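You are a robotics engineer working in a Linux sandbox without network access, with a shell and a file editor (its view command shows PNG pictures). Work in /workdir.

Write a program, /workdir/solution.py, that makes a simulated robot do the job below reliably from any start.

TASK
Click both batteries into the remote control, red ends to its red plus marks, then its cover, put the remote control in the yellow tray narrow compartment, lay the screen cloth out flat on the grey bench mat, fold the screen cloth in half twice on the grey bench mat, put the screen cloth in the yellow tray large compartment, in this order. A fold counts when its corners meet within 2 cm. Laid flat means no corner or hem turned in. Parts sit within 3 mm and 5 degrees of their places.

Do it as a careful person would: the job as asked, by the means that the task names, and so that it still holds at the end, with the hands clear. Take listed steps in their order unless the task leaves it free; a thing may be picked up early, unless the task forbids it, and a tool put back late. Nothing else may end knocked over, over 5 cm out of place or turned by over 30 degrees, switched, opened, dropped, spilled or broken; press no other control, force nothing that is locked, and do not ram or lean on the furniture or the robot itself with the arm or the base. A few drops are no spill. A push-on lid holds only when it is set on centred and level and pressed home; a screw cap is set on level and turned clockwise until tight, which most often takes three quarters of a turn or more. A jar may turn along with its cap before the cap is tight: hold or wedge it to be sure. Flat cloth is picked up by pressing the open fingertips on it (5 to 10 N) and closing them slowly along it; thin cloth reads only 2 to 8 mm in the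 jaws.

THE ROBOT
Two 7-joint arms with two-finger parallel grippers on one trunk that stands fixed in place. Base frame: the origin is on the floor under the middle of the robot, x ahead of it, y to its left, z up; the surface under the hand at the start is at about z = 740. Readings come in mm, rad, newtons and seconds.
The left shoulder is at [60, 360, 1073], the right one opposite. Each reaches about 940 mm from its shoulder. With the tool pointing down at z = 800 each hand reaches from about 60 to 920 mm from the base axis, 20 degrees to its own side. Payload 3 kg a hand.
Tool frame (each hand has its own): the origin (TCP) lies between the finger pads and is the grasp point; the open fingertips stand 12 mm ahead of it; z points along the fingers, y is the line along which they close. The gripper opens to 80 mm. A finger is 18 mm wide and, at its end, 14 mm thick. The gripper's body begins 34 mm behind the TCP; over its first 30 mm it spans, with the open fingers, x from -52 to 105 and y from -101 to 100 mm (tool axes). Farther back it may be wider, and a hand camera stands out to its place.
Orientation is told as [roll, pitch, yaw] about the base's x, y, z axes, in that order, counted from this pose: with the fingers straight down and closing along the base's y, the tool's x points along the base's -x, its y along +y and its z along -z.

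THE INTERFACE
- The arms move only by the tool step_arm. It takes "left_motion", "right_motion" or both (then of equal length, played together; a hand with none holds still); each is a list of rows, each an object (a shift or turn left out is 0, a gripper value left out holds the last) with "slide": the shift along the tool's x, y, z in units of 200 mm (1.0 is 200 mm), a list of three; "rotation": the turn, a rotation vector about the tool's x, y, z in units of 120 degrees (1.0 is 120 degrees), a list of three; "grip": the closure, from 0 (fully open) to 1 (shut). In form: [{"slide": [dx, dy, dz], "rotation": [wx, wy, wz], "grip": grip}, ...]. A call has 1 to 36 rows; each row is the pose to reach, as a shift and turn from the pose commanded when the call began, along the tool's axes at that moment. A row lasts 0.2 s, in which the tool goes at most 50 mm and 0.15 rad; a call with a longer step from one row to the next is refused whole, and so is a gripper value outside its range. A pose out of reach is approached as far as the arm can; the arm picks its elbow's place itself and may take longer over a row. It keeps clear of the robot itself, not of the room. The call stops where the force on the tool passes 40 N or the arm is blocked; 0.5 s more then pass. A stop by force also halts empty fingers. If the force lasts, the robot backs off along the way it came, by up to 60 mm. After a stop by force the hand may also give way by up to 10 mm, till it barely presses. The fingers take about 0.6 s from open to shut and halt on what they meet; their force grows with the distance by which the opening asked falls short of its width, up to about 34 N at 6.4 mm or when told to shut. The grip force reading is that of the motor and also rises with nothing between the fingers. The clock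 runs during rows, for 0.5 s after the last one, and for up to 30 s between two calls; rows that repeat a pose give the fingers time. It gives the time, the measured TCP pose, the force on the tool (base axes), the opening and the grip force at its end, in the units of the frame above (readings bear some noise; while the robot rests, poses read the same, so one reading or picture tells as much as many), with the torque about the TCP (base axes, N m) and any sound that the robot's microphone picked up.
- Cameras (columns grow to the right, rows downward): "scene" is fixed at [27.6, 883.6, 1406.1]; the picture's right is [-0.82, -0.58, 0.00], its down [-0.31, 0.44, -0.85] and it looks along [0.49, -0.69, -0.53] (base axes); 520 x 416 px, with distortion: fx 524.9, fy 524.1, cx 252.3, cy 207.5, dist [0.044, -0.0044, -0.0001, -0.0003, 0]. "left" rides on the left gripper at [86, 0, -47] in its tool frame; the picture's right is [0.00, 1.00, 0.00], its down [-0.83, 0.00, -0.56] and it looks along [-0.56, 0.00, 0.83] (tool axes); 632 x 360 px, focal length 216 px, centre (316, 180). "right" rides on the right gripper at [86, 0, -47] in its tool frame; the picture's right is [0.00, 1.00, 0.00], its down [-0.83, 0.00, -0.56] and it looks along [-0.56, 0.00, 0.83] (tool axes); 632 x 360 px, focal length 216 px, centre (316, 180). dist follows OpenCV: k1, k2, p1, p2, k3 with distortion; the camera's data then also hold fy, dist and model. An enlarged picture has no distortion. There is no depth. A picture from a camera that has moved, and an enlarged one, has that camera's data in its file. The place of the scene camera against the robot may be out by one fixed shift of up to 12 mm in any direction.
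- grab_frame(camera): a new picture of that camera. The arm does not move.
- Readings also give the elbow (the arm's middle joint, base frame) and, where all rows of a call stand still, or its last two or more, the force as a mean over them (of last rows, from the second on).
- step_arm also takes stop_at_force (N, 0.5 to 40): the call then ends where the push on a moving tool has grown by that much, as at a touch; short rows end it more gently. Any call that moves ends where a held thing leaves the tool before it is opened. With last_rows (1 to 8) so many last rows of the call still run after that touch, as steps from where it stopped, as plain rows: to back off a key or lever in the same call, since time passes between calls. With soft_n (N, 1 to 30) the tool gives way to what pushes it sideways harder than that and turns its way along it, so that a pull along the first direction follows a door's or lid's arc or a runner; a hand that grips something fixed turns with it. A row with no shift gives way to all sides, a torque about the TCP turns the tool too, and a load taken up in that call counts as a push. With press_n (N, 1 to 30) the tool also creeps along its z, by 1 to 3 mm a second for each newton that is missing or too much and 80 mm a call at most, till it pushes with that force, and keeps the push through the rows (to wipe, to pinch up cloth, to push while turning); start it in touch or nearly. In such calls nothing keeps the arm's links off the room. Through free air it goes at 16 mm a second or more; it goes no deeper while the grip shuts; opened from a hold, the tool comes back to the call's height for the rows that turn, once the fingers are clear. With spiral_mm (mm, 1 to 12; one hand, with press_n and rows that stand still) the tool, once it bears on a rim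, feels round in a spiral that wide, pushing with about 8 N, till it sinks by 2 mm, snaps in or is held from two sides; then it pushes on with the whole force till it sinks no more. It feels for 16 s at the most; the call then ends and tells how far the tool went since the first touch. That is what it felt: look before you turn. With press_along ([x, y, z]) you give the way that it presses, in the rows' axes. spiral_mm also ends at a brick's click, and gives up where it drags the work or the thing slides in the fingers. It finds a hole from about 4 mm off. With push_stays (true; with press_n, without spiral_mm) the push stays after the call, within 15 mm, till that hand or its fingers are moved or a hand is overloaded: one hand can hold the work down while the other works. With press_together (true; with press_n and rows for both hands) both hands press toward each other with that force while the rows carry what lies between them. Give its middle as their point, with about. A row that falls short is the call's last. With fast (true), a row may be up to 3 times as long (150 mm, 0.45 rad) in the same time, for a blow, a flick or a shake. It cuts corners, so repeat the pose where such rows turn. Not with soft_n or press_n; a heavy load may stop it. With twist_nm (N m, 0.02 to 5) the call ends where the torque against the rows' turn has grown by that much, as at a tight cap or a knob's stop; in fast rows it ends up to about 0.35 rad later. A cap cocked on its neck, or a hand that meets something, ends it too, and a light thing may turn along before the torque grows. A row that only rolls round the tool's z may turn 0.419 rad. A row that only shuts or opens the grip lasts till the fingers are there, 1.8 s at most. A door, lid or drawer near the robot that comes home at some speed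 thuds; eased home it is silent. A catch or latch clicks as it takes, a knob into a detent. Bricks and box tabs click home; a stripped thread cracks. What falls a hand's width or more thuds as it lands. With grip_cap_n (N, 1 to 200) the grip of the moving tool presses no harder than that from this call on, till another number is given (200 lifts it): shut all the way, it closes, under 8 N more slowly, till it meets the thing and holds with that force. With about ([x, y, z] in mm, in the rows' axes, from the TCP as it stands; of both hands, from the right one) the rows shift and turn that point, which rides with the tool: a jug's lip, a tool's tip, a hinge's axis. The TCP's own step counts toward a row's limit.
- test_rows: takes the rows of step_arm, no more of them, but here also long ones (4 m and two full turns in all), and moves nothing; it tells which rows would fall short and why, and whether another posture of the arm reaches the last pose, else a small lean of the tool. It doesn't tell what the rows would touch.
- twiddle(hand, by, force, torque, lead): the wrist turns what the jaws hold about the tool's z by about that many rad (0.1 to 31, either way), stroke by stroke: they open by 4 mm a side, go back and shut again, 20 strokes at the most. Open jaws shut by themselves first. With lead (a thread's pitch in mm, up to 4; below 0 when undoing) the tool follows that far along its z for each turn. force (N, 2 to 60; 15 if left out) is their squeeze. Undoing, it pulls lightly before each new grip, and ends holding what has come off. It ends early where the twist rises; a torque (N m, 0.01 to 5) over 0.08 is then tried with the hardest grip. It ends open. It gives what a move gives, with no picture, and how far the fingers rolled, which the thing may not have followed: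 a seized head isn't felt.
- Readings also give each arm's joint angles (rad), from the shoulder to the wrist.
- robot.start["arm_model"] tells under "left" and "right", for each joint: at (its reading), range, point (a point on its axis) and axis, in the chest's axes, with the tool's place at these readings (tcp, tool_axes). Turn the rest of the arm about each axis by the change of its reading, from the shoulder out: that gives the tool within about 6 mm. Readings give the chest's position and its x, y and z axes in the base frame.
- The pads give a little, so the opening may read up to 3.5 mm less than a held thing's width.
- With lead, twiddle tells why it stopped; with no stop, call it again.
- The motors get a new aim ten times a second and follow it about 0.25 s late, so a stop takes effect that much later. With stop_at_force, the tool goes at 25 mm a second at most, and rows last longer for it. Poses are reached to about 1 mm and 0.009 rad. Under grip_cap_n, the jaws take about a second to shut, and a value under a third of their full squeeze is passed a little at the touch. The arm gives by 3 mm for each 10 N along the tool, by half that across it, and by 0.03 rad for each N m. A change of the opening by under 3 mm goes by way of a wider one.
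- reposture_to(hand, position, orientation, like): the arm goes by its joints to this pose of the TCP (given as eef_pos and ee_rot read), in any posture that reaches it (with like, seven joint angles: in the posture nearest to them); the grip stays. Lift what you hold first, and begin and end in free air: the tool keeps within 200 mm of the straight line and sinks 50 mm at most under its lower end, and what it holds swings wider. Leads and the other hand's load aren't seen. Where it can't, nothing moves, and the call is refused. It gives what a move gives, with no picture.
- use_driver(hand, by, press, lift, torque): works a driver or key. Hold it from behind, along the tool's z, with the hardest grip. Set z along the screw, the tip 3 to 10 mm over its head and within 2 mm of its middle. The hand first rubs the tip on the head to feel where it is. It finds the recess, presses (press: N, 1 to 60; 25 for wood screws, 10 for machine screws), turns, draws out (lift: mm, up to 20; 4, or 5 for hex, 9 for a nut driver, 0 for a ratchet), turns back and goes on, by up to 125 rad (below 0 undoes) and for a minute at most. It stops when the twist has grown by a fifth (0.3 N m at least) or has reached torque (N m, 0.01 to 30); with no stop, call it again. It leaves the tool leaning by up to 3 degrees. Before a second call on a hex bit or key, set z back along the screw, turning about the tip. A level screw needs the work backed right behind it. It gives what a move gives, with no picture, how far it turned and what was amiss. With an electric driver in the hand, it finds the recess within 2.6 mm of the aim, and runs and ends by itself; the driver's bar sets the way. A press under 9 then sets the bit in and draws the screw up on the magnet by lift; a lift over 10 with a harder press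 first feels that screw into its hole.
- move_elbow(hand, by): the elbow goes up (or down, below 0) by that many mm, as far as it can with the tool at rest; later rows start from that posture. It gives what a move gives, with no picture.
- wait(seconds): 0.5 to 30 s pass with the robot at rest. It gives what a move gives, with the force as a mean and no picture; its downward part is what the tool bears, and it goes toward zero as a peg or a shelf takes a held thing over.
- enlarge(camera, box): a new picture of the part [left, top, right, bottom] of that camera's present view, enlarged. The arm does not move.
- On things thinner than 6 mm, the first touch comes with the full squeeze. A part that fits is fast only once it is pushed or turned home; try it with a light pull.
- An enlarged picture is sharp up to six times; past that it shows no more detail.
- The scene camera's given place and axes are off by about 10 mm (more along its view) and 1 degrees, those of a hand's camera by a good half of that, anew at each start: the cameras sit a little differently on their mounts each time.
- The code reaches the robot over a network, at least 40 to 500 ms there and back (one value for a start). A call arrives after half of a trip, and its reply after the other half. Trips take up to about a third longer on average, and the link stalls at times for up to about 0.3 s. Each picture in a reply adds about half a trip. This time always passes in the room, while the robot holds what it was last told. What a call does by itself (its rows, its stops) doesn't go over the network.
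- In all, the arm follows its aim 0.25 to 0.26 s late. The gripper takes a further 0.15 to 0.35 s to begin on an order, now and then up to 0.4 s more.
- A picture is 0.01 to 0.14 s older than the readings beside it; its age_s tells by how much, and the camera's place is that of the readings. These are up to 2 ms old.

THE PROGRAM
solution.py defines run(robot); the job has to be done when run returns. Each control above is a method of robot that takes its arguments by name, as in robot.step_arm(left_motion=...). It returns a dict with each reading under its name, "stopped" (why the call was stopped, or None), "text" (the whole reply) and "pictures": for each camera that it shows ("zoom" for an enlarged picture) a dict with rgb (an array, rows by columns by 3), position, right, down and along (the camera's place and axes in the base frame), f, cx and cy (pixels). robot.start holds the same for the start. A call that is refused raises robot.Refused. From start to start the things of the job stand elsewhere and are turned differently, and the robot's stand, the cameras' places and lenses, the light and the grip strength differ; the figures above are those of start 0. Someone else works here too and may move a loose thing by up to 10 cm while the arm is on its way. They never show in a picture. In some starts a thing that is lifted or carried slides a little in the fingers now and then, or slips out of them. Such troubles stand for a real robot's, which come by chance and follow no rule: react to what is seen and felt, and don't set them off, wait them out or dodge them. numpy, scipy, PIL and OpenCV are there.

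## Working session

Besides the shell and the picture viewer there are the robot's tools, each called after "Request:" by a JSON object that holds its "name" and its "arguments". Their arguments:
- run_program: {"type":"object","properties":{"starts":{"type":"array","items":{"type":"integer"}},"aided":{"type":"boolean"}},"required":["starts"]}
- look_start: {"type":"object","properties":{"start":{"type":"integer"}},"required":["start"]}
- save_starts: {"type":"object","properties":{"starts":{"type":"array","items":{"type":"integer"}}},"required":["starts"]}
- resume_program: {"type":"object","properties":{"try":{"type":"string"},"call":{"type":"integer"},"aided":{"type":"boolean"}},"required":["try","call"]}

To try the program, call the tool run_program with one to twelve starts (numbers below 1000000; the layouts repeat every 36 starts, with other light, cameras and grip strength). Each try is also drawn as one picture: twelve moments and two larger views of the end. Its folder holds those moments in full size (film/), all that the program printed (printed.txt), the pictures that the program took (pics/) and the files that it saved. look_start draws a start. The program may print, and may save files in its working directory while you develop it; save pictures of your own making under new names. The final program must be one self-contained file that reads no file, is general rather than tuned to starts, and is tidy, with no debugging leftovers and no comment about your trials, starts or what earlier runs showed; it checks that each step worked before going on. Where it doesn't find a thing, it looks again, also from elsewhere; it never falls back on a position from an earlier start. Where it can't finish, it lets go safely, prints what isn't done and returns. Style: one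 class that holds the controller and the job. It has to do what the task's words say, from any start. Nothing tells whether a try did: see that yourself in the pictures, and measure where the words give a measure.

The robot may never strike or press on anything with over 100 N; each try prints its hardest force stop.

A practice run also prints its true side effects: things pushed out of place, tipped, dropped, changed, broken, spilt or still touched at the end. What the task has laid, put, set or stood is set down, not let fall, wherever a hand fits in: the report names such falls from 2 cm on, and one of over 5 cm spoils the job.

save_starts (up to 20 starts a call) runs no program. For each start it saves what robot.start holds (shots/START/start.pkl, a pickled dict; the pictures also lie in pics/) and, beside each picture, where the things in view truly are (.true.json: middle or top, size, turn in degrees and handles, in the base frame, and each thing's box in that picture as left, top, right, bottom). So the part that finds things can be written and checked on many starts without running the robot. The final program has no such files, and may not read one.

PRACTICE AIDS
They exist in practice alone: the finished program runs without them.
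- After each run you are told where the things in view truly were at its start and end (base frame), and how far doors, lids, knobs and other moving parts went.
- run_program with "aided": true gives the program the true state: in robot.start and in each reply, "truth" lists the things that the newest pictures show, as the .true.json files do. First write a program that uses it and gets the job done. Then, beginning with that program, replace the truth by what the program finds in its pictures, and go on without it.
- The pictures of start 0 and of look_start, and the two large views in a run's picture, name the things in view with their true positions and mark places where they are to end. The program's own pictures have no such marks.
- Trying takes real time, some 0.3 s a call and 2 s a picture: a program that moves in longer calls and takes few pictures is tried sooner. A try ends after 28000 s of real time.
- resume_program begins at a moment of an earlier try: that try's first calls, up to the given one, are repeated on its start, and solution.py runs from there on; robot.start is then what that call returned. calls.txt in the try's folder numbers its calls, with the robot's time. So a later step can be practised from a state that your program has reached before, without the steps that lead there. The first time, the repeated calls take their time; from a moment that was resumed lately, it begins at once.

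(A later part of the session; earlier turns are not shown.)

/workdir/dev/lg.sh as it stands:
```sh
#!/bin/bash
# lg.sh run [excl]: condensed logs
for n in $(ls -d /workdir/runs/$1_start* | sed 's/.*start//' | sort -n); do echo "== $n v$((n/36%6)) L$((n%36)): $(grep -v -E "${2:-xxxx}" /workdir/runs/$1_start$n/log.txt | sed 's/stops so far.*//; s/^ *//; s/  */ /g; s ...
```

Request:
{"name": "run_program", "arguments": {"starts": [1534,1516,1550,1555,1593,1617,1632,1639,1671,1685,1710,1692], "aided": true}}

```text
start 1534: the program ran to its end; ended at 119 s after 69 calls; force stops 0; side effects: none; picture: runs/058_start1534/film.png
truly, at the start (base frame, mm): remote control middle [511.0, 41.0, 762.0], turned -18.0 degrees; battery middle [547.0, -39.0, 755.0], turned -19.0 degrees; battery middle [535.0, -73.0, 755.0], turned 161.0 degrees; battery cover middle [437.0, -20.0, 757.0], turned -25.0 degrees; yellow tray narrow compartment top [581.0, 542.0, 744.0], turned -76.0 degrees; screen cloth middle [487.0, 172.0, 754.0], its own corners [[381.0, 55.0, 743.0], [590.0, 77.0, 741.0], [587.0, 278.0, 744.0], [368.0, 259.0, 742.0]], 44% lying open; grey bench mat top [480.0, 210.0, 740.0], turned 0.0 degrees; yellow tray large compartment top [432.0, 504.0, 744.0], turned -76.0 degrees; yellow tray middle [475.0, 515.0, 752.0], turned -76.0 degrees; red loom middle [570.0, -336.0, 743.0]; yellow loom middle [670.0, -336.0, 743.0]; remote board middle [497.0, 2.0, 745.0], turned -109.0 degrees; red plug middle [593.0, -418.0, 745.0], turned -95.0 degrees; red plug middle [547.0, -418.0, 745.0], turned -85.0 degrees; yellow plug middle [647.0, -418.0, 745.0], turned -76.0 degrees; yellow plug middle [693.0, -418.0, 745.0], turned -109.0 degrees
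truly, at the end (base frame, mm): remote control middle [449.0, -139.0, 754.0], turned -19.0 degrees; battery middle [547.0, -39.0, 755.0], turned -19.0 degrees; battery middle [535.0, -73.0, 755.0], turned 161.0 degrees; battery cover middle [429.0, -29.0, 757.0], turned -33.0 degrees; yellow tray narrow compartment top [581.0, 542.0, 744.0], turned -76.0 degrees; screen cloth middle [444.0, 37.0, 755.0], its own corners [[303.0, -109.0, 741.0], [521.0, -33.0, 749.0], [582.0, 170.0, 743.0], [367.0, 207.0, 742.0]], 65% lying open; grey bench mat top [480.0, 210.0, 740.0], turned 0.0 degrees; yellow tray large compartment top [432.0, 504.0, 744.0], turned -76.0 degrees; yellow tray middle [475.0, 515.0, 752.0], turned -76.0 degrees; red plug middle [547.0, -418.0, 745.0], turned -85.0 degrees; red plug middle [593.0, -418.0, 745.0], turned -95.0 degrees; red loom middle [570.0, -336.0, 743.0]; yellow plug middle [647.0, -418.0, 745.0], turned -76.0 degrees; yellow loom middle [670.0, -336.0, 743.0]; yellow plug middle [693.0, -418.0, 745.0], turned -109.0 degrees; pilot bulb middle [550.0, 710.0, 765.0], turned -90.0 degrees
NOT DONE the cover is not to be found

start 1516: the program ran to its end; ended at 202 s after 107 calls; force stops 0; side effects: none; picture: runs/058_start1516/film.png
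truly, at the start (base frame, mm): remote control middle [530.0, -159.0, 761.0], turned -171.0 degrees; battery middle [461.0, -104.0, 755.0], turned -171.0 degrees; battery middle [455.0, -69.0, 755.0], turned 9.0 degrees; battery cover middle [567.0, -70.0, 757.0], turned -177.0 degrees; yellow tray narrow compartment top [600.0, 368.0, 744.0], turned -86.0 degrees; screen cloth middle [520.0, 115.0, 753.0], its own corners [[443.0, -22.0, 741.0], [642.0, 47.0, 741.0], [593.0, 239.0, 744.0], [385.0, 172.0, 742.0]], 43% lying open; grey bench mat top [480.0, 111.0, 740.0], turned 0.0 degrees; yellow tray large compartment top [446.0, 358.0, 744.0], turned -86.0 degrees; yellow tray middle [491.0, 361.0, 752.0], turned -86.0 degrees; yellow loom middle [670.0, -436.0, 743.0]; remote board middle [524.0, -117.0, 745.0], turned 99.0 degrees; red loom middle [570.0, -436.0, 743.0]; yellow plug middle [647.0, -518.0, 745.0], turned -76.0 degrees; yellow plug middle [693.0, -518.0, 745.0], turned -109.0 degrees; red plug middle [593.0, -518.0, 745.0], turned -95.0 degrees; red plug middle [547.0, -518.0, 745.0], turned -85.0 degrees
truly, at the end (base frame, mm): remote control middle [598.0, 367.0, 757.0], turned 94.0 degrees; battery middle [462.0, -104.0, 755.0], turned -171.0 degrees; battery middle [456.0, -69.0, 755.0], turned 9.0 degrees; battery cover middle [602.0, 317.0, 762.0], turned 94.0 degrees; yellow tray narrow compartment top [600.0, 368.0, 744.0], turned -86.0 degrees; screen cloth middle [520.0, 115.0, 753.0], its own corners [[443.0, -22.0, 741.0], [642.0, 47.0, 741.0], [593.0, 239.0, 744.0], [385.0, 172.0, 742.0]], 43% lying open; grey bench mat top [480.0, 111.0, 740.0], turned 0.0 degrees; yellow tray large compartment top [446.0, 358.0, 744.0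], turned -86.0 degrees; yellow tray middle [491.0, 361.0, 752.0], turned -86.0 degrees; red loom middle [570.0, -436.0, 743.0]; red plug middle [547.0, -518.0, 745.0], turned -85.0 degrees; pilot bulb middle [550.0, 610.0, 765.0], turned -90.0 degrees; red plug middle [593.0, -518.0, 745.0], turned -95.0 degrees; control knob middle [595.0, 610.0, 756.0], turned -40.0 degrees; yellow plug middle [647.0, -518.0, 745.0], turned -76.0 degrees; yellow loom middle [670.0, -436.0, 743.0]
DONE

start 1550: the program ran to its end; ended at 185 s after 103 calls; force stops 0; side effects: none; picture: runs/058_start1550/film.png
truly, at the start (base frame, mm): remote control middle [400.0, -142.0, 761.0], turned 94.0 degrees; battery middle [461.0, -78.0, 755.0], turned 94.0 degrees; battery middle [497.0, -76.0, 755.0], turned -86.0 degrees; battery cover middle [485.0, -187.0, 757.0], turned 88.0 degrees; yellow tray narrow compartment top [612.0, 410.0, 744.0], turned -67.0 degrees; screen cloth middle [517.0, 98.0, 753.0], its own corners [[454.0, -44.0, 755.0], [645.0, 40.0, 741.0], [579.0, 229.0, 743.0], [378.0, 142.0, 742.0]], 43% lying open; grey bench mat top [480.0, 111.0, 740.0], turned 0.0 degrees; yellow tray large compartment top [471.0, 351.0, 744.0], turned -67.0 degrees; red loom middle [570.0, -436.0, 743.0]; yellow tray middle [512.0, 368.0, 752.0], turned -67.0 degrees; yellow loom middle [670.0, -436.0, 743.0]; red plug middle [547.0, -518.0, 745.0], turned -85.0 degrees; red plug middle [593.0, -518.0, 745.0], turned -95.0 degrees; yellow plug middle [647.0, -518.0, 745.0], turned -76.0 degrees; remote board middle [442.0, -139.0, 745.0], turned 4.0 degrees; yellow plug middle [693.0, -518.0, 745.0], turned -109.0 degrees
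truly, at the end (base frame, mm): remote control middle [617.0, 409.0, 757.0], turned 113.0 degrees; battery middle [460.0, -82.0, 755.0], turned 94.0 degrees; battery middle [497.0, -79.0, 755.0], turned -87.0 degrees; battery cover middle [636.0, 363.0, 762.0], turned 113.0 degrees; yellow tray narrow compartment top [614.0, 411.0, 744.0], turned -67.0 degrees; screen cloth middle [517.0, 98.0, 753.0], its own corners [[454.0, -39.0, 752.0], [645.0, 40.0, 741.0], [579.0, 229.0, 743.0], [378.0, 142.0, 742.0]], 43% lying open; grey bench mat top [480.0, 111.0, 740.0], turned 0.0 degrees; yellow tray large compartment top [472.0, 352.0, 744.0], turned -67.0 degrees; yellow tray middle [513.0, 369.0, 752.0], turned -67.0 degrees; red loom middle [570.0, -436.0, 743.0]; red plug middle [547.0, -518.0, 745.0], turned -85.0 degrees; red plug middle [593.0, -518.0, 745.0], turned -95.0 degrees; pilot bulb middle [550.0, 610.0, 765.0], turned -90.0 degrees; yellow plug middle [647.0, -518.0, 745.0], turned -76.0 degrees; control knob middle [595.0, 610.0, 756.0], turned -40.0 degrees; yellow loom middle [670.0, -436.0, 743.0]
DONE

start 1555: the program ran to its end; ended at 200 s after 108 calls; force stops 0; side effects: none; picture: runs/058_start1555/film.png
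truly, at the start (base frame, mm): remote control middle [591.0, -170.0, 761.0], turned -130.0 degrees; battery middle [503.0, -175.0, 755.0], turned -130.0 degrees; battery middle [475.0, -152.0, 755.0], turned 50.0 degrees; battery cover middle [560.0, -79.0, 757.0], turned -136.0 degrees; yellow tray narrow compartment top [719.0, 390.0, 744.0], turned -90.0 degrees; screen cloth middle [534.0, 93.0, 753.0], its own corners [[439.0, -32.0, 741.0], [646.0, 8.0, 741.0], [624.0, 205.0, 744.0], [409.0, 168.0, 742.0]], 42% lying open; grey bench mat top [530.0, 60.0, 740.0], turned 0.0 degrees; yellow tray large compartment top [566.0, 391.0, 744.0], turned -90.0 degrees; remote board middle [559.0, -143.0, 745.0], turned 140.0 degrees; red loom middle [620.0, -486.0, 743.0]; red plug middle [597.0, -568.0, 745.0], turned -85.0 degrees; yellow loom middle [720.0, -486.0, 743.0]; red plug middle [643.0, -568.0, 745.0], turned -95.0 degrees; yellow tray middle [610.0, 391.0, 752.0], turned -90.0 degrees; yellow plug middle [697.0, -568.0, 745.0], turned -76.0 degrees
truly, at the end (base frame, mm): remote control middle [720.0, 393.0, 757.0], turned 89.0 degrees; battery middle [505.0, -176.0, 755.0], turned -130.0 degrees; battery middle [477.0, -153.0, 755.0], turned 50.0 degrees; battery cover middle [720.0, 343.0, 762.0], turned 89.0 degrees; yellow tray narrow compartment top [720.0, 390.0, 744.0], turned -90.0 degrees; screen cloth middle [534.0, 93.0, 753.0], its own corners [[439.0, -32.0, 741.0], [646.0, 8.0, 741.0], [624.0, 205.0, 744.0], [409.0, 168.0, 742.0]], 42% lying open; grey bench mat top [530.0, 60.0, 740.0], turned 0.0 degrees; yellow tray large compartment top [566.0, 391.0, 744.0], turned -90.0 degrees; yellow tray middle [611.0, 391.0, 752.0], turned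 -90.0 degrees; pilot bulb middle [600.0, 560.0, 765.0], turned -90.0 degrees; red loom middle [620.0, -486.0, 743.0]; red plug middle [597.0, -568.0, 745.0], turned -85.0 degrees; control knob middle [645.0, 560.0, 756.0], turned -40.0 degrees; red plug middle [643.0, -568.0, 745.0], turned -95.0 degrees; cartridge fuse middle [600.0, 650.0, 764.0], turned -90.0 degrees; control knob middle [647.0, 605.0, 756.0], turned -125.0 degrees
DONE

start 1593: the program ran to its end; ended at 320 s after 149 calls; force stops 0; side effects: remote cell on the floor; picture: runs/058_start1593/film.png
truly, at the start (base frame, mm): remote control middle [352.0, -166.0, 761.0], turned 126.0 degrees; battery middle [370.0, -79.0, 755.0], turned 126.0 degrees; battery middle [399.0, -58.0, 755.0], turned -54.0 degrees; battery cover middle [448.0, -158.0, 757.0], turned 120.0 degrees; yellow tray narrow compartment top [571.0, 355.0, 744.0], turned -94.0 degrees; screen cloth middle [531.0, 130.0, 753.0], its own corners [[410.0, 30.0, 741.0], [620.0, 22.0, 741.0], [645.0, 218.0, 744.0], [427.0, 232.0, 742.0]], 43% lying open; grey bench mat top [480.0, 111.0, 740.0], turned 0.0 degrees; yellow tray large compartment top [418.0, 365.0, 744.0], turned -94.0 degrees; yellow tray middle [462.0, 362.0, 752.0], turned -94.0 degrees; red loom middle [570.0, -436.0, 743.0]; yellow loom middle [670.0, -436.0, 743.0]; red plug middle [593.0, -518.0, 745.0], turned -95.0 degrees; yellow plug middle [647.0, -518.0, 745.0], turned -76.0 degrees; remote board middle [386.0, -141.0, 745.0], turned 36.0 degrees; red plug middle [547.0, -518.0, 745.0], turned -85.0 degrees; yellow plug middle [693.0, -518.0, 745.0], turned -109.0 degrees
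truly, at the end (base frame, mm): remote control middle [569.0, 356.0, 757.0], turned 86.0 degrees; battery middle [230.0, -199.0, 7.0], turned -18.0 degrees; battery middle [393.0, -60.0, 755.0], turned -53.0 degrees; battery cover middle [566.0, 306.0, 762.0], turned 86.0 degrees; yellow tray narrow compartment top [571.0, 355.0, 744.0], turned -94.0 degrees; screen cloth middle [531.0, 130.0, 753.0], its own corners [[410.0, 30.0, 741.0], [620.0, 22.0, 741.0], [644.0, 218.0, 744.0], [427.0, 232.0, 742.0]], 43% lying open; grey bench mat top [480.0, 111.0, 740.0], turned 0.0 degrees; yellow tray large compartment top [418.0, 365.0, 744.0], turned -94.0 degrees; yellow tray middle [462.0, 362.0, 752.0], turned -94.0 degrees; red loom middle [570.0, -436.0, 743.0]; red plug middle [547.0, -518.0, 745.0], turned -85.0 degrees; red plug middle [593.0, -518.0, 745.0], turned -95.0 degrees; pilot bulb middle [550.0, 610.0, 765.0], turned -90.0 degrees; yellow plug middle [647.0, -518.0, 745.0], turned -76.0 degrees; control knob middle [595.0, 610.0, 756.0], turned -40.0 degrees; yellow loom middle [670.0, -436.0, 743.0]
DONE

start 1617: the program ran to its end; ended at 227 s after 110 calls; force stops 0; side effects: none; picture: runs/058_start1617/film.png
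truly, at the start (base frame, mm): remote control middle [435.0, -72.0, 763.0], turned 58.0 degrees; battery middle [510.0, -51.0, 755.0], turned 56.0 degrees; battery middle [540.0, -71.0, 755.0], turned -124.0 degrees; battery cover middle [465.0, -153.0, 757.0], turned 51.0 degrees; yellow tray narrow compartment top [660.0, 404.0, 744.0], turned -72.0 degrees; screen cloth middle [521.0, 71.0, 753.0], its own corners [[422.0, -55.0, 749.0], [629.0, -21.0, 741.0], [615.0, 182.0, 743.0], [398.0, 151.0, 742.0]], 44% lying open; grey bench mat top [480.0, 111.0, 740.0], turned 0.0 degrees; yellow tray large compartment top [514.0, 356.0, 744.0], turned -72.0 degrees; remote board middle [458.0, -89.0, 745.0], turned -33.0 degrees; red loom middle [570.0, -436.0, 743.0]; yellow loom middle [670.0, -436.0, 743.0]; yellow tray middle [556.0, 370.0, 752.0], turned -72.0 degrees; red plug middle [547.0, -518.0, 745.0], turned -85.0 degrees; red plug middle [593.0, -518.0, 745.0], turned -95.0 degrees; yellow plug middle [647.0, -518.0, 745.0], turned -76.0 degrees; yellow plug middle [693.0, -518.0, 745.0], turned -109.0 degrees
truly, at the end (base frame, mm): remote control middle [660.0, 405.0, 757.0], turned 108.0 degrees; battery middle [506.0, -47.0, 755.0], turned 57.0 degrees; battery middle [538.0, -66.0, 755.0], turned -123.0 degrees; battery cover middle [676.0, 357.0, 762.0], turned 108.0 degrees; yellow tray narrow compartment top [660.0, 404.0, 744.0], turned -72.0 degrees; screen cloth middle [489.0, 26.0, 755.0], its own corners [[420.0, -98.0, 749.0], [589.0, -38.0, 750.0], [592.0, 97.0, 743.0], [360.0, 117.0, 742.0]], 38% lying open; grey bench mat top [480.0, 111.0, 740.0], turned 0.0 degrees; yellow tray large compartment top [514.0, 356.0, 744.0], turned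 -72.0 degrees; red loom middle [570.0, -436.0, 743.0]; red plug middle [547.0, -518.0, 745.0], turned -85.0 degrees; yellow tray middle [556.0, 370.0, 752.0], turned -72.0 degrees; red plug middle [593.0, -518.0, 745.0], turned -95.0 degrees; pilot bulb middle [550.0, 610.0, 765.0], turned -90.0 degrees; yellow plug middle [647.0, -518.0, 745.0], turned -76.0 degrees; control knob middle [595.0, 610.0, 756.0], turned -40.0 degrees; yellow loom middle [670.0, -436.0, 743.0]
DONE

start 1632: the program ran to its end; ended at 272 s after 129 calls; force stops 0; side effects: none; picture: runs/058_start1632/film.png
truly, at the start (base frame, mm): remote control middle [404.0, -131.0, 761.0], turned 117.0 degrees; battery middle [434.0, -48.0, 755.0], turned 117.0 degrees; battery middle [466.0, -32.0, 755.0], turned -63.0 degrees; battery cover middle [499.0, -138.0, 757.0], turned 111.0 degrees; yellow tray narrow compartment top [586.0, 401.0, 744.0], turned -81.0 degrees; screen cloth middle [434.0, 109.0, 753.0], its own corners [[341.0, -17.0, 741.0], [547.0, 26.0, 741.0], [523.0, 222.0, 744.0], [308.0, 182.0, 742.0]], 43% lying open; grey bench mat top [480.0, 111.0, 740.0], turned 0.0 degrees; yellow tray large compartment top [434.0, 378.0, 744.0], turned -81.0 degrees; yellow tray middle [478.0, 384.0, 752.0], turned -81.0 degrees; red loom middle [570.0, -436.0, 743.0]; remote board middle [441.0, -112.0, 745.0], turned 27.0 degrees; yellow loom middle [670.0, -436.0, 743.0]; red plug middle [547.0, -518.0, 745.0], turned -85.0 degrees; red plug middle [593.0, -518.0, 745.0], turned -95.0 degrees; yellow plug middle [647.0, -518.0, 745.0], turned -76.0 degrees; yellow plug middle [693.0, -518.0, 745.0], turned -109.0 degrees
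truly, at the end (base frame, mm): remote control middle [587.0, 403.0, 757.0], turned 99.0 degrees; battery middle [435.0, -49.0, 755.0], turned 117.0 degrees; battery middle [466.0, -32.0, 755.0], turned -63.0 degrees; battery cover middle [594.0, 353.0, 762.0], turned 99.0 degrees; yellow tray narrow compartment top [586.0, 401.0, 744.0], turned -81.0 degrees; screen cloth middle [436.0, 107.0, 753.0], its own corners [[342.0, -22.0, 741.0], [560.0, 25.0, 741.0], [523.0, 222.0, 743.0], [308.0, 182.0, 742.0]], 45% lying open; grey bench mat top [480.0, 111.0, 740.0], turned 0.0 degrees; yellow tray large compartment top [434.0, 378.0, 744.0], turned -81.0 degrees; yellow tray middle [478.0, 384.0, 752.0], turned -81.0 degrees; red plug middle [547.0, -518.0, 745.0], turned -85.0 degrees; red loom middle [570.0, -436.0, 743.0]; red plug middle [593.0, -518.0, 745.0], turned -95.0 degrees; pilot bulb middle [550.0, 610.0, 765.0], turned -90.0 degrees; control knob middle [595.0, 610.0, 756.0], turned -40.0 degrees; yellow plug middle [647.0, -518.0, 745.0], turned -76.0 degrees; yellow loom middle [670.0, -436.0, 743.0]
DONE

start 1639: the program ran to its end; ended at 150 s after 82 calls; force stops 0; side effects: none; picture: runs/058_start1639/film.png
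truly, at the start (base frame, mm): remote control middle [487.0, -283.0, 761.0], turned 162.0 degrees; battery middle [451.0, -203.0, 755.0], turned 162.0 degrees; battery middle [462.0, -169.0, 755.0], turned -18.0 degrees; battery cover middle [560.0, -221.0, 757.0], turned 156.0 degrees; yellow tray narrow compartment top [640.0, 424.0, 744.0], turned -73.0 degrees; screen cloth middle [456.0, 85.0, 753.0], its own corners [[388.0, -57.0, 741.0], [583.0, 24.0, 741.0], [522.0, 212.0, 743.0], [319.0, 133.0, 742.0]], 43% lying open; grey bench mat top [480.0, 111.0, 740.0], turned 0.0 degrees; yellow tray large compartment top [493.0, 378.0, 744.0], turned -73.0 degrees; remote board middle [500.0, -243.0, 745.0], turned 72.0 degrees; red loom middle [570.0, -436.0, 743.0]; red plug middle [547.0, -518.0, 745.0], turned -85.0 degrees; yellow loom middle [670.0, -436.0, 743.0]; red plug middle [593.0, -518.0, 745.0], turned -95.0 degrees
truly, at the end (base frame, mm): remote control middle [640.0, 417.0, 757.0], turned 107.0 degrees; battery middle [451.0, -203.0, 755.0], turned 162.0 degrees; battery middle [462.0, -169.0, 755.0], turned -18.0 degrees; battery cover middle [654.0, 369.0, 762.0], turned 107.0 degrees; yellow tray narrow compartment top [639.0, 423.0, 744.0], turned -73.0 degrees; screen cloth middle [456.0, 85.0, 753.0], its own corners [[388.0, -57.0, 741.0], [583.0, 24.0, 741.0], [522.0, 212.0, 743.0], [319.0, 133.0, 742.0]], 43% lying open; grey bench mat top [480.0, 111.0, 740.0], turned 0.0 degrees; yellow tray large compartment top [492.0, 378.0, 744.0], turned -73.0 degrees; yellow tray middle [534.0, 391.0, 752.0], turned -73.0 degrees; red loom middle [570.0, -436.0, 743.0]; red plug middle [547.0, -518.0, 745.0], turned -85.0 degrees; red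 plug middle [593.0, -518.0, 745.0], turned -95.0 degrees; pilot bulb middle [550.0, 610.0, 765.0], turned -90.0 degrees; remote board middle [500.0, -243.0, 745.0], turned 72.0 degrees; control knob middle [595.0, 610.0, 756.0], turned -40.0 degrees; yellow plug middle [647.0, -518.0, 745.0], turned -76.0 degrees
DONE

start 1671: the program ran to its end; ended at 344 s after 136 calls; force stops 0; side effects: none; picture: runs/058_start1671/film.png
truly, at the start (base frame, mm): remote control middle [445.0, -248.0, 761.0], turned -178.0 degrees; battery middle [383.0, -185.0, 755.0], turned -178.0 degrees; battery middle [382.0, -149.0, 755.0], turned 2.0 degrees; battery cover middle [493.0, -164.0, 757.0], turned 176.0 degrees; yellow tray narrow compartment top [654.0, 346.0, 744.0], turned -68.0 degrees; screen cloth middle [456.0, 35.0, 753.0], its own corners [[384.0, -105.0, 741.0], [580.0, -28.0, 741.0], [524.0, 162.0, 744.0], [319.0, 87.0, 742.0]], 43% lying open; grey bench mat top [480.0, 60.0, 740.0], turned 0.0 degrees; yellow tray large compartment top [512.0, 288.0, 744.0], turned -68.0 degrees; yellow tray middle [554.0, 304.0, 752.0], turned -68.0 degrees; red loom middle [570.0, -486.0, 743.0]; remote board middle [444.0, -206.0, 745.0], turned 92.0 degrees; yellow loom middle [670.0, -486.0, 743.0]; red plug middle [593.0, -568.0, 745.0], turned -95.0 degrees; red plug middle [547.0, -568.0, 745.0], turned -85.0 degrees; yellow plug middle [647.0, -568.0, 745.0], turned -76.0 degrees; yellow plug middle [693.0, -568.0, 745.0], turned -109.0 degrees
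truly, at the end (base frame, mm): remote control middle [655.0, 340.0, 757.0], turned 112.0 degrees; battery middle [385.0, -188.0, 755.0], turned -178.0 degrees; battery middle [384.0, -153.0, 755.0], turned 2.0 degrees; battery cover middle [674.0, 294.0, 762.0], turned 112.0 degrees; yellow tray narrow compartment top [654.0, 345.0, 744.0], turned -68.0 degrees; screen cloth middle [456.0, 29.0, 752.0], its own corners [[386.0, -131.0, 741.0], [581.0, -28.0, 741.0], [524.0, 162.0, 744.0], [318.0, 87.0, 742.0]], 48% lying open; grey bench mat top [480.0, 60.0, 740.0], turned 0.0 degrees; yellow tray large compartment top [512.0, 287.0, 744.0], turned -68.0 degrees; pilot bulb middle [550.0, 560.0, 765.0], turned -90.0 degrees; red loom middle [570.0, -486.0, 743.0]; yellow tray middle [553.0, 304.0, 752.0], turned -68.0 degrees; red plug middle [547.0, -568.0, 745.0], turned -85.0 degrees; control knob middle [595.0, 560.0, 756.0], turned -40.0 degrees; red plug middle [593.0, -568.0, 745.0], turned -95.0 degrees; remote board middle [445.0, -208.0, 745.0], turned 92.0 degrees; control knob middle [597.0, 605.0, 756.0], turned -125.0 degrees
DONE

start 1685: the program ran to its end; ended at 284 s after 129 calls; force stops 0; side effects: none; picture: runs/058_start1685/film.png
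truly, at the start (base frame, mm): remote control middle [361.0, -239.0, 761.0], turned 128.0 degrees; battery middle [375.0, -152.0, 755.0], turned 128.0 degrees; battery middle [404.0, -130.0, 755.0], turned -52.0 degrees; battery cover middle [456.0, -228.0, 757.0], turned 122.0 degrees; yellow tray narrow compartment top [602.0, 441.0, 744.0], turned -64.0 degrees; screen cloth middle [529.0, 158.0, 753.0], its own corners [[438.0, 30.0, 741.0], [643.0, 77.0, 741.0], [616.0, 273.0, 744.0], [402.0, 229.0, 742.0]], 43% lying open; grey bench mat top [480.0, 111.0, 740.0], turned 0.0 degrees; yellow tray large compartment top [463.0, 375.0, 744.0], turned -64.0 degrees; remote board middle [394.0, -213.0, 745.0], turned 38.0 degrees; red loom middle [570.0, -436.0, 743.0]; yellow loom middle [670.0, -436.0, 743.0]; red plug middle [547.0, -518.0, 745.0], turned -85.0 degrees; red plug middle [593.0, -518.0, 745.0], turned -95.0 degrees; yellow plug middle [647.0, -518.0, 745.0], turned -76.0 degrees; yellow plug middle [693.0, -518.0, 745.0], turned -109.0 degrees; yellow tray middle [503.0, 394.0, 752.0], turned -64.0 degrees
truly, at the end (base frame, mm): remote control middle [601.0, 442.0, 757.0], turned 116.0 degrees; battery middle [375.0, -151.0, 755.0], turned 128.0 degrees; battery middle [402.0, -130.0, 755.0], turned -52.0 degrees; battery cover middle [623.0, 397.0, 762.0], turned 115.0 degrees; yellow tray narrow compartment top [601.0, 441.0, 744.0], turned -64.0 degrees; screen cloth middle [529.0, 158.0, 753.0], its own corners [[438.0, 30.0, 741.0], [643.0, 77.0, 741.0], [616.0, 273.0, 744.0], [402.0, 229.0, 742.0]], 43% lying open; grey bench mat top [480.0, 111.0, 740.0], turned 0.0 degrees; yellow tray large compartment top [463.0, 375.0, 744.0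], turned -64.0 degrees; yellow tray middle [503.0, 394.0, 752.0], turned -64.0 degrees; red loom middle [570.0, -436.0, 743.0]; red plug middle [547.0, -518.0, 745.0], turned -85.0 degrees; red plug middle [593.0, -518.0, 745.0], turned -95.0 degrees; pilot bulb middle [550.0, 610.0, 765.0], turned -90.0 degrees; remote board middle [394.0, -212.0, 745.0], turned 38.0 degrees; control knob middle [595.0, 610.0, 756.0], turned -40.0 degrees; yellow plug middle [647.0, -518.0, 745.0], turned -76.0 degrees
DONE

start 1710: the program ran to its end; ended at 305 s after 131 calls; force stops 2, the hardest at 40 N; side effects: none; picture: runs/058_start1710/film.png
truly, at the start (base frame, mm): remote control middle [487.0, -90.0, 762.0], turned 73.0 degrees; battery middle [577.0, -45.0, 755.0], turned 70.0 degrees; battery middle [611.0, -58.0, 755.0], turned -110.0 degrees; battery cover middle [555.0, -155.0, 757.0], turned 64.0 degrees; yellow tray narrow compartment top [693.0, 364.0, 744.0], turned -96.0 degrees; screen cloth middle [608.0, 92.0, 754.0], its own corners [[510.0, -32.0, 749.0], [718.0, 3.0, 741.0], [701.0, 204.0, 744.0], [485.0, 171.0, 742.0]], 43% lying open; grey bench mat top [530.0, 111.0, 740.0], turned 0.0 degrees; yellow tray large compartment top [540.0, 380.0, 744.0], turned -96.0 degrees; yellow tray middle [584.0, 375.0, 752.0], turned -96.0 degrees; remote board middle [535.0, -94.0, 745.0], turned -20.0 degrees; red loom middle [620.0, -436.0, 743.0]; red plug middle [597.0, -518.0, 745.0], turned -85.0 degrees
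truly, at the end (base frame, mm): remote control middle [693.0, 366.0, 757.0], turned 84.0 degrees; battery middle [574.0, -48.0, 755.0], turned 70.0 degrees; battery middle [609.0, -57.0, 755.0], turned -110.0 degrees; battery cover middle [687.0, 317.0, 762.0], turned 85.0 degrees; yellow tray narrow compartment top [693.0, 364.0, 744.0], turned -96.0 degrees; screen cloth middle [583.0, 41.0, 754.0], its own corners [[505.0, -85.0, 749.0], [670.0, -75.0, 741.0], [713.0, 148.0, 743.0], [481.0, 175.0, 742.0]], 52% lying open; grey bench mat top [530.0, 111.0, 740.0], turned 0.0 degrees; yellow tray large compartment top [540.0, 380.0, 744.0], turned -96.0 degrees; yellow tray middle [584.0, 375.0, 752.0], turned -96.0 degrees; red plug middle [597.0, -518.0, 745.0], turned -85.0 degrees; red loom middle [620.0, -436.0, 743.0]; pilot bulb middle [600.0, 610.0, 765.0], turned -90.0 degrees; red plug middle [643.0, -518.0, 745.0], turned -95.0 degrees; control knob middle [645.0, 610.0, 756.0], turned -40.0 degrees; yellow plug middle [697.0, -518.0, 745.0], turned -76.0 degrees; yellow loom middle [720.0, -436.0, 743.0]
DONE

start 1692: the program ran to its end; ended at 370 s after 146 calls; force stops 0; side effects: none; picture: runs/058_start1692/film.png
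truly, at the start (base frame, mm): remote control middle [347.0, -201.0, 761.0], turned 64.0 degrees; battery middle [432.0, -175.0, 755.0], turned 64.0 degrees; battery middle [464.0, -191.0, 755.0], turned -116.0 degrees; battery cover middle [399.0, -281.0, 757.0], turned 58.0 degrees; yellow tray narrow compartment top [576.0, 400.0, 744.0], turned -78.0 degrees; screen cloth middle [505.0, 73.0, 753.0], its own corners [[396.0, -41.0, 741.0], [606.0, -24.0, 741.0], [606.0, 174.0, 743.0], [389.0, 161.0, 742.0]], 43% lying open; grey bench mat top [480.0, 111.0, 740.0], turned 0.0 degrees; yellow tray large compartment top [426.0, 368.0, 744.0], turned -78.0 degrees; remote board middle [385.0, -219.0, 745.0], turned -26.0 degrees; red loom middle [570.0, -436.0, 743.0]; red plug middle [547.0, -518.0, 745.0], turned -85.0 degrees; yellow loom middle [670.0, -436.0, 743.0]; red plug middle [593.0, -518.0, 745.0], turned -95.0 degrees; yellow tray middle [469.0, 378.0, 752.0], turned -78.0 degrees; yellow plug middle [647.0, -518.0, 745.0], turned -76.0 degrees; yellow plug middle [693.0, -518.0, 745.0], turned -109.0 degrees
truly, at the end (base frame, mm): remote control middle [577.0, 402.0, 757.0], turned 102.0 degrees; battery middle [432.0, -175.0, 755.0], turned 64.0 degrees; battery middle [464.0, -191.0, 755.0], turned -116.0 degrees; battery cover middle [587.0, 353.0, 762.0], turned 102.0 degrees; yellow tray narrow compartment top [576.0, 401.0, 744.0], turned -78.0 degrees; screen cloth middle [505.0, 73.0, 753.0], its own corners [[396.0, -41.0, 741.0], [606.0, -24.0, 741.0], [606.0, 174.0, 743.0], [389.0, 161.0, 742.0]], 43% lying open; grey bench mat top [480.0, 111.0, 740.0], turned 0.0 degrees; yellow tray large compartment top [426.0, 368.0, 744.0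], turned -78.0 degrees; yellow tray middle [470.0, 378.0, 752.0], turned -78.0 degrees; red loom middle [570.0, -436.0, 743.0]; red plug middle [547.0, -518.0, 745.0], turned -85.0 degrees; pilot bulb middle [550.0, 610.0, 765.0], turned -90.0 degrees; red plug middle [593.0, -518.0, 745.0], turned -95.0 degrees; remote board middle [385.0, -219.0, 745.0], turned -26.0 degrees; control knob middle [595.0, 610.0, 756.0], turned -40.0 degrees; yellow plug middle [647.0, -518.0, 745.0], turned -76.0 degrees
DONE
```

```bash
cd /workdir; dev/lg.sh 058 "withdraw|make_room|restore_b" 200
```

```text
== 1516 v0 L4: #31 fit_cover t49 r78|grasp r [567. -70.] 44.9|lower 0.2 snap|press -0.2|#53 stow_remote t87 r132|grasp l [ 531. -158.] 45.2|lower 1.6|see_board <[523, -117] 9> 0.18 room -19|push_board -81 65|see_board <[533, -182] 9> 0.18 room 14|see_board <[533, -182] 9> 0.17 room 14|push_board 99 66|see_board <[524, -117] 9> 0.19 room -18|DONE|
== 1534 v0 L22: grasp r [512. 41.] 46.0|lower 0.5|#45 fit_cover t77 r137|NOTE 62 right hand out of reach, approached as far as the arm can: row 11 (row 11: the arm is stretched; short by 5.0 mm and 0.0 rad)|NOT DONE the cover is not to be found|
== 1550 v1 L2: #30 fit_cover t44 r73|grasp r [ 485. -186.] 45.0|lower 11.0|jaws spiral z774.3 ['heard: snap', 'stopped in row 2 (right hand): it sank and bears again, or is held from two sides; the commanded pose is now the measured one'] snap|press 0.0|#53 stow_remote t79 r122|grasp l [ 400. -139.] 45.5|lower -1.3|see_board <[442, -141] 93> 0.14 room -37|push_board -87 105|see_board <[448, -244] 94> 0.13 room 15|see_board <[449, -247] 94> 0.15 room 16|push_board 93 106|see_board <[442, -140] 94> 0.14 room -37|DONE|
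== 1555 v1 L7: #32 fit_cover t46 r75|grasp r [560. -79.] 45.4|lower 12.1|jaws spiral z780.2 ['the right tool went since the first touch: [-0.5, 3.1, -5.5]', 'stopped in row 2 (right hand): it sank and bears again, or is held from two sides; the commanded pose is now the me|press -0.1 snap|#55 stow_remote t91 r149|grasp l [ 592. -169.] 45.6|lower 4.9|NOTE 79 left hand out of reach, approached as far as the arm can: row 9 (row 9: the arm is stretched; short by 23.0 mm and 0.122 rad)|see_board <[559, -143] -130> 0.20 room -13|push_board -130 65|see_board <[519, -192] -130> 0.19 room 12|see_board <[519, -192] -130> 0.20 room 12|push_board 50 63|see_board <[560, -144] -130> 0.21 room -12|DONE|
== 1593 v2 L9: #34 fit_cover t52 r81|grasp r [ 449. -158.] 45.1|lower 11.6|jaws spiral z783.1 ['the right tool went since the first touch: [2.9, 0.5, -2.3]']|jaws spiral z778.9 ['the right tool went since the first touch: [-4.7, 1.5, -4.2]']|press 0.1 snap|#58 stow_remote t123 r214|grasp l [ 353. -164.] 45.7|NOTE 73 stopped in row 15 (left hand): the held thing left the tool; the commanded pose is now the measured one|carry FAILED 0.0 ['stopped in row 15 (left hand): the held thing left the tool; the commanded pose is now the measured one']|grasp l [391. -78.] 59.5 FAILED|grasp l [389. -80.] 48.2|lower 11.3|see_board <[384, -143] 126> 0.22 room -20|push_board -144 65|see_board <[331, -182] 127> 0.21 room 14|see_board <[331, -182] 126> 0.23 room 14|push_board 36 65|see_board <[383, -142] 127> 0.24 room -20|DONE|
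== 1617 v2 L33: #30 fit_cover t48 r74|grasp r [ 465. -154.] 44.9|lower 12.9|jaws spiral z775.7 ['heard: snap', 'stopped in row 2 (right hand): it sank and bears again, or is held from two sides; the commanded pose is now the measured one'] snap|press 0.5|#53 stow_remote t89 r152|grasp l [434. -71.] 45.6|lower 0.0|see_board <[459, -88] 57> 0.18 room -71|push_board -123 175|see_board <[360, -234] 57> 0.17 room 10|see_board <[360, -234] 57> 0.16 room 10|push_board 57 176|see_board <[455, -86] 57> 0.15 room -72|DONE|
== 1632 v3 L12: #31 fit_cover t42 r72|grasp r [ 499. -138.] 45.2|lower 10.1|jaws spiral z783.3 ['the right tool went since the first touch: [-0.2, -2.5, -0.2]']|jaws spiral z783.6 ['the right tool went since the first touch: [0.0, -2.7, -0.1]']|jaws spiral z783.7 ['the right tool went since the first touch: [2.4, 5.0, 0.1]']|lower -0.8|grasp r [ 498. -139.] 44.9|lower 9.1|jaws spiral z772.2 ['heard: snap', 'stopped in row 2 (right hand): it sank and bears again, or is held from two sides; the commanded pose is now the measured one'] snap|press 0.1|#76 stow_remote t164 r308|grasp l [ 411. -130.] 45.7|lower 1.8|see_board <[441, -111] 117> 0.17 room -35|push_board -63 105|see_board <[488, -204] 117> 0.19 room 14|see_board <[488, -204] 117> 0.17 room 15|push_board 117 105|see_board <[443, -112] 117> 0.18 room -34|DONE|
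== 1639 v3 L19: #30 fit_cover t42 r67|grasp r [ 560. -221.] 45.1|lower 11.3|jaws spiral z774.3 ['heard: snap', 'stopped in row 2 (right hand): it sank and bears again, or is held from two sides; the commanded pose is now the measured one'] snap|press -0.1|#53 stow_remote t88 r149|grasp l [ 490. -285.] 45.5|lower -1.2|see_board <[500, -244] 162> 0.24 room 25|DONE|
== 1671 v4 L15: #30 fit_cover t55 r78|grasp r [ 492. -165.] 44.8|lower 10.9|jaws spiral z784.5 ['the right tool went since the first touch: [-2.5, 0.6, 0.1]']|jaws spiral z784.6 ['the right tool went since the first touch: [-2.6, -0.1, -0.2]']|jaws spiral z784.5 ['the right tool went since the first touch: [4.7, -2.6, 0.0]']|lower 0.0|grasp r [ 492. -167.] 44.8|lower 9.0|jaws spiral z772.3 ['heard: snap', 'stopped in row 2 (right hand): it sank and bears again, or is held from two sides; the commanded pose is now the measured one'] snap|press -0.4|#75 stow_remote t201 r326|grasp l [ 443. -253.] 45.2|lower 2.9|see_board <[443, -206] -178> 0.19 room -23|push_board -88 75|see_board <[447, -280] -178> 0.17 room 14|see_board <[446, -280] -178> 0.17 room 14|push_board 92 74|see_board <[445, -255] -178> 0.18 room 2|push_board 92 49|see_board <[444, -208] -178> 0.17 room -22|DONE|
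== 1685 v4 L29: #33 fit_cover t46 r73|grasp r [ 456. -228.] 44.9|lower 11.1|jaws spiral z785.0 ['the right tool went since the first touch: [0.9, -2.7, 0.0]']|jaws spiral z784.6 ['the right tool went since the first touch: [-0.6, -2.9, -0.3]']|jaws spiral z784.4 ['the right tool went since the first touch: [2.5, 4.9, -0.2]']|lower 0.2|grasp r [ 457. -229.] 45.0|lower 10.7|jaws spiral z773.8 ['heard: snap', 'stopped in row 2 (right hand): it sank and bears again, or is held from two sides; the commanded pose is now the measured one'] snap|press 0.2|#78 stow_remote t176 r301|grasp l [ 358. -230.] 45.7|lower 2.5|see_board <[393, -211] 128> 0.18 room -1|push_board -142 35|see_board <[366, -233] 128> 0.18 room 13|see_board <[365, -232] 128> 0.17 room 13|push_board 38 35|see_board <[392, -209] 128> 0.18 room -1|DONE|
== 1692 v5 L0: #34 fit_cover t51 r83|grasp l [ 398. -282.] 45.1|lower 13.2|jaws spiral z786.8 ['the left tool went since the first touch: [-1.0, -3.0, -0.4]']|jaws spiral z786.7 ['the left tool went since the first touch: [-0.6, -2.9, -0.2]']|jaws spiral z786.6 ['the left tool went since the first touch: [2.6, 4.9, -0.1]']|lower 2.5|grasp l [ 398. -281.] 44.9|lower 15.1|jaws spiral z788.5 ['the left tool went since the first touch: [-0.5, -2.6, -0.2]']|jaws spiral z788.5 ['the left tool went since the first touch: [0.2, -2.9, 0.0]']|jaws spiral z788.0 ['the left tool went since the first touch: [2.8, 4.5, -0.2]']|lower 4.4|grasp l [ 397. -279.] 44.9|lower -1.3 snap|press -0.2|#113 stow_remote t294 r495|grasp l [ 345. -201.] 45.3|lower 4.0|see_board <[382, -220] 64> 0.12 room 13|DONE|
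== 1710 v5 L18: NOTE 14 left hand out of reach, approached as far as the arm can: row 5 (row 5: the arm is stretched; short by 3.0 mm and 0.017 rad)|#32 fit_cover t63 r88|grasp r [ 555. -155.] 44.7|lower 12.2|jaws spiral z775.3 ['heard: snap', 'stopped in row 2 (right hand): it sank and bears again, or is held from two sides; the commanded pose is now the measured one'] snap|press 0.0|#55 stow_remote t120 r201|grasp l [487. -93.] 46.1|lower -3.3|NOTE 78 left hand out of reach, approached as far as the arm can: row 10 (row 10: the arm is stretched; short by 6.0 mm and 0.035 rad)|see_board <[535, -93] 70> 0.20 room -37|push_board -110 105|see_board <[497, -194] 70> 0.20 room 14|NOTE 93 left hand out of reach, approached as far as the arm can: row 10 (row 10: the arm is stretched; short by 9.0 mm and 0.017 rad)|NOTE 95 left hand out of reach, approached as far as the arm can: row 1 (row 1: the arm is stretched; short by 34.0 mm and 0.052 rad)|see_board <[497, -193] 70> 0.19 room 14|HARD 103 {'right_motion': 15, 'stop_at_force': 20} stopped in row 12 (right hand): th|push_board 70 106|see_board <[521, -130] 70> 0.17 room -19|HARD 114 {'right_motion': 7, 'stop_at_force': 20} stopped in row 5 (right hand): the|push_board 70 39|see_board <[525, -121] 69> 0.17 room -23|push_board 70 29|see_board <[533, -95] 70> 0.15 room -37|DONE|
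```

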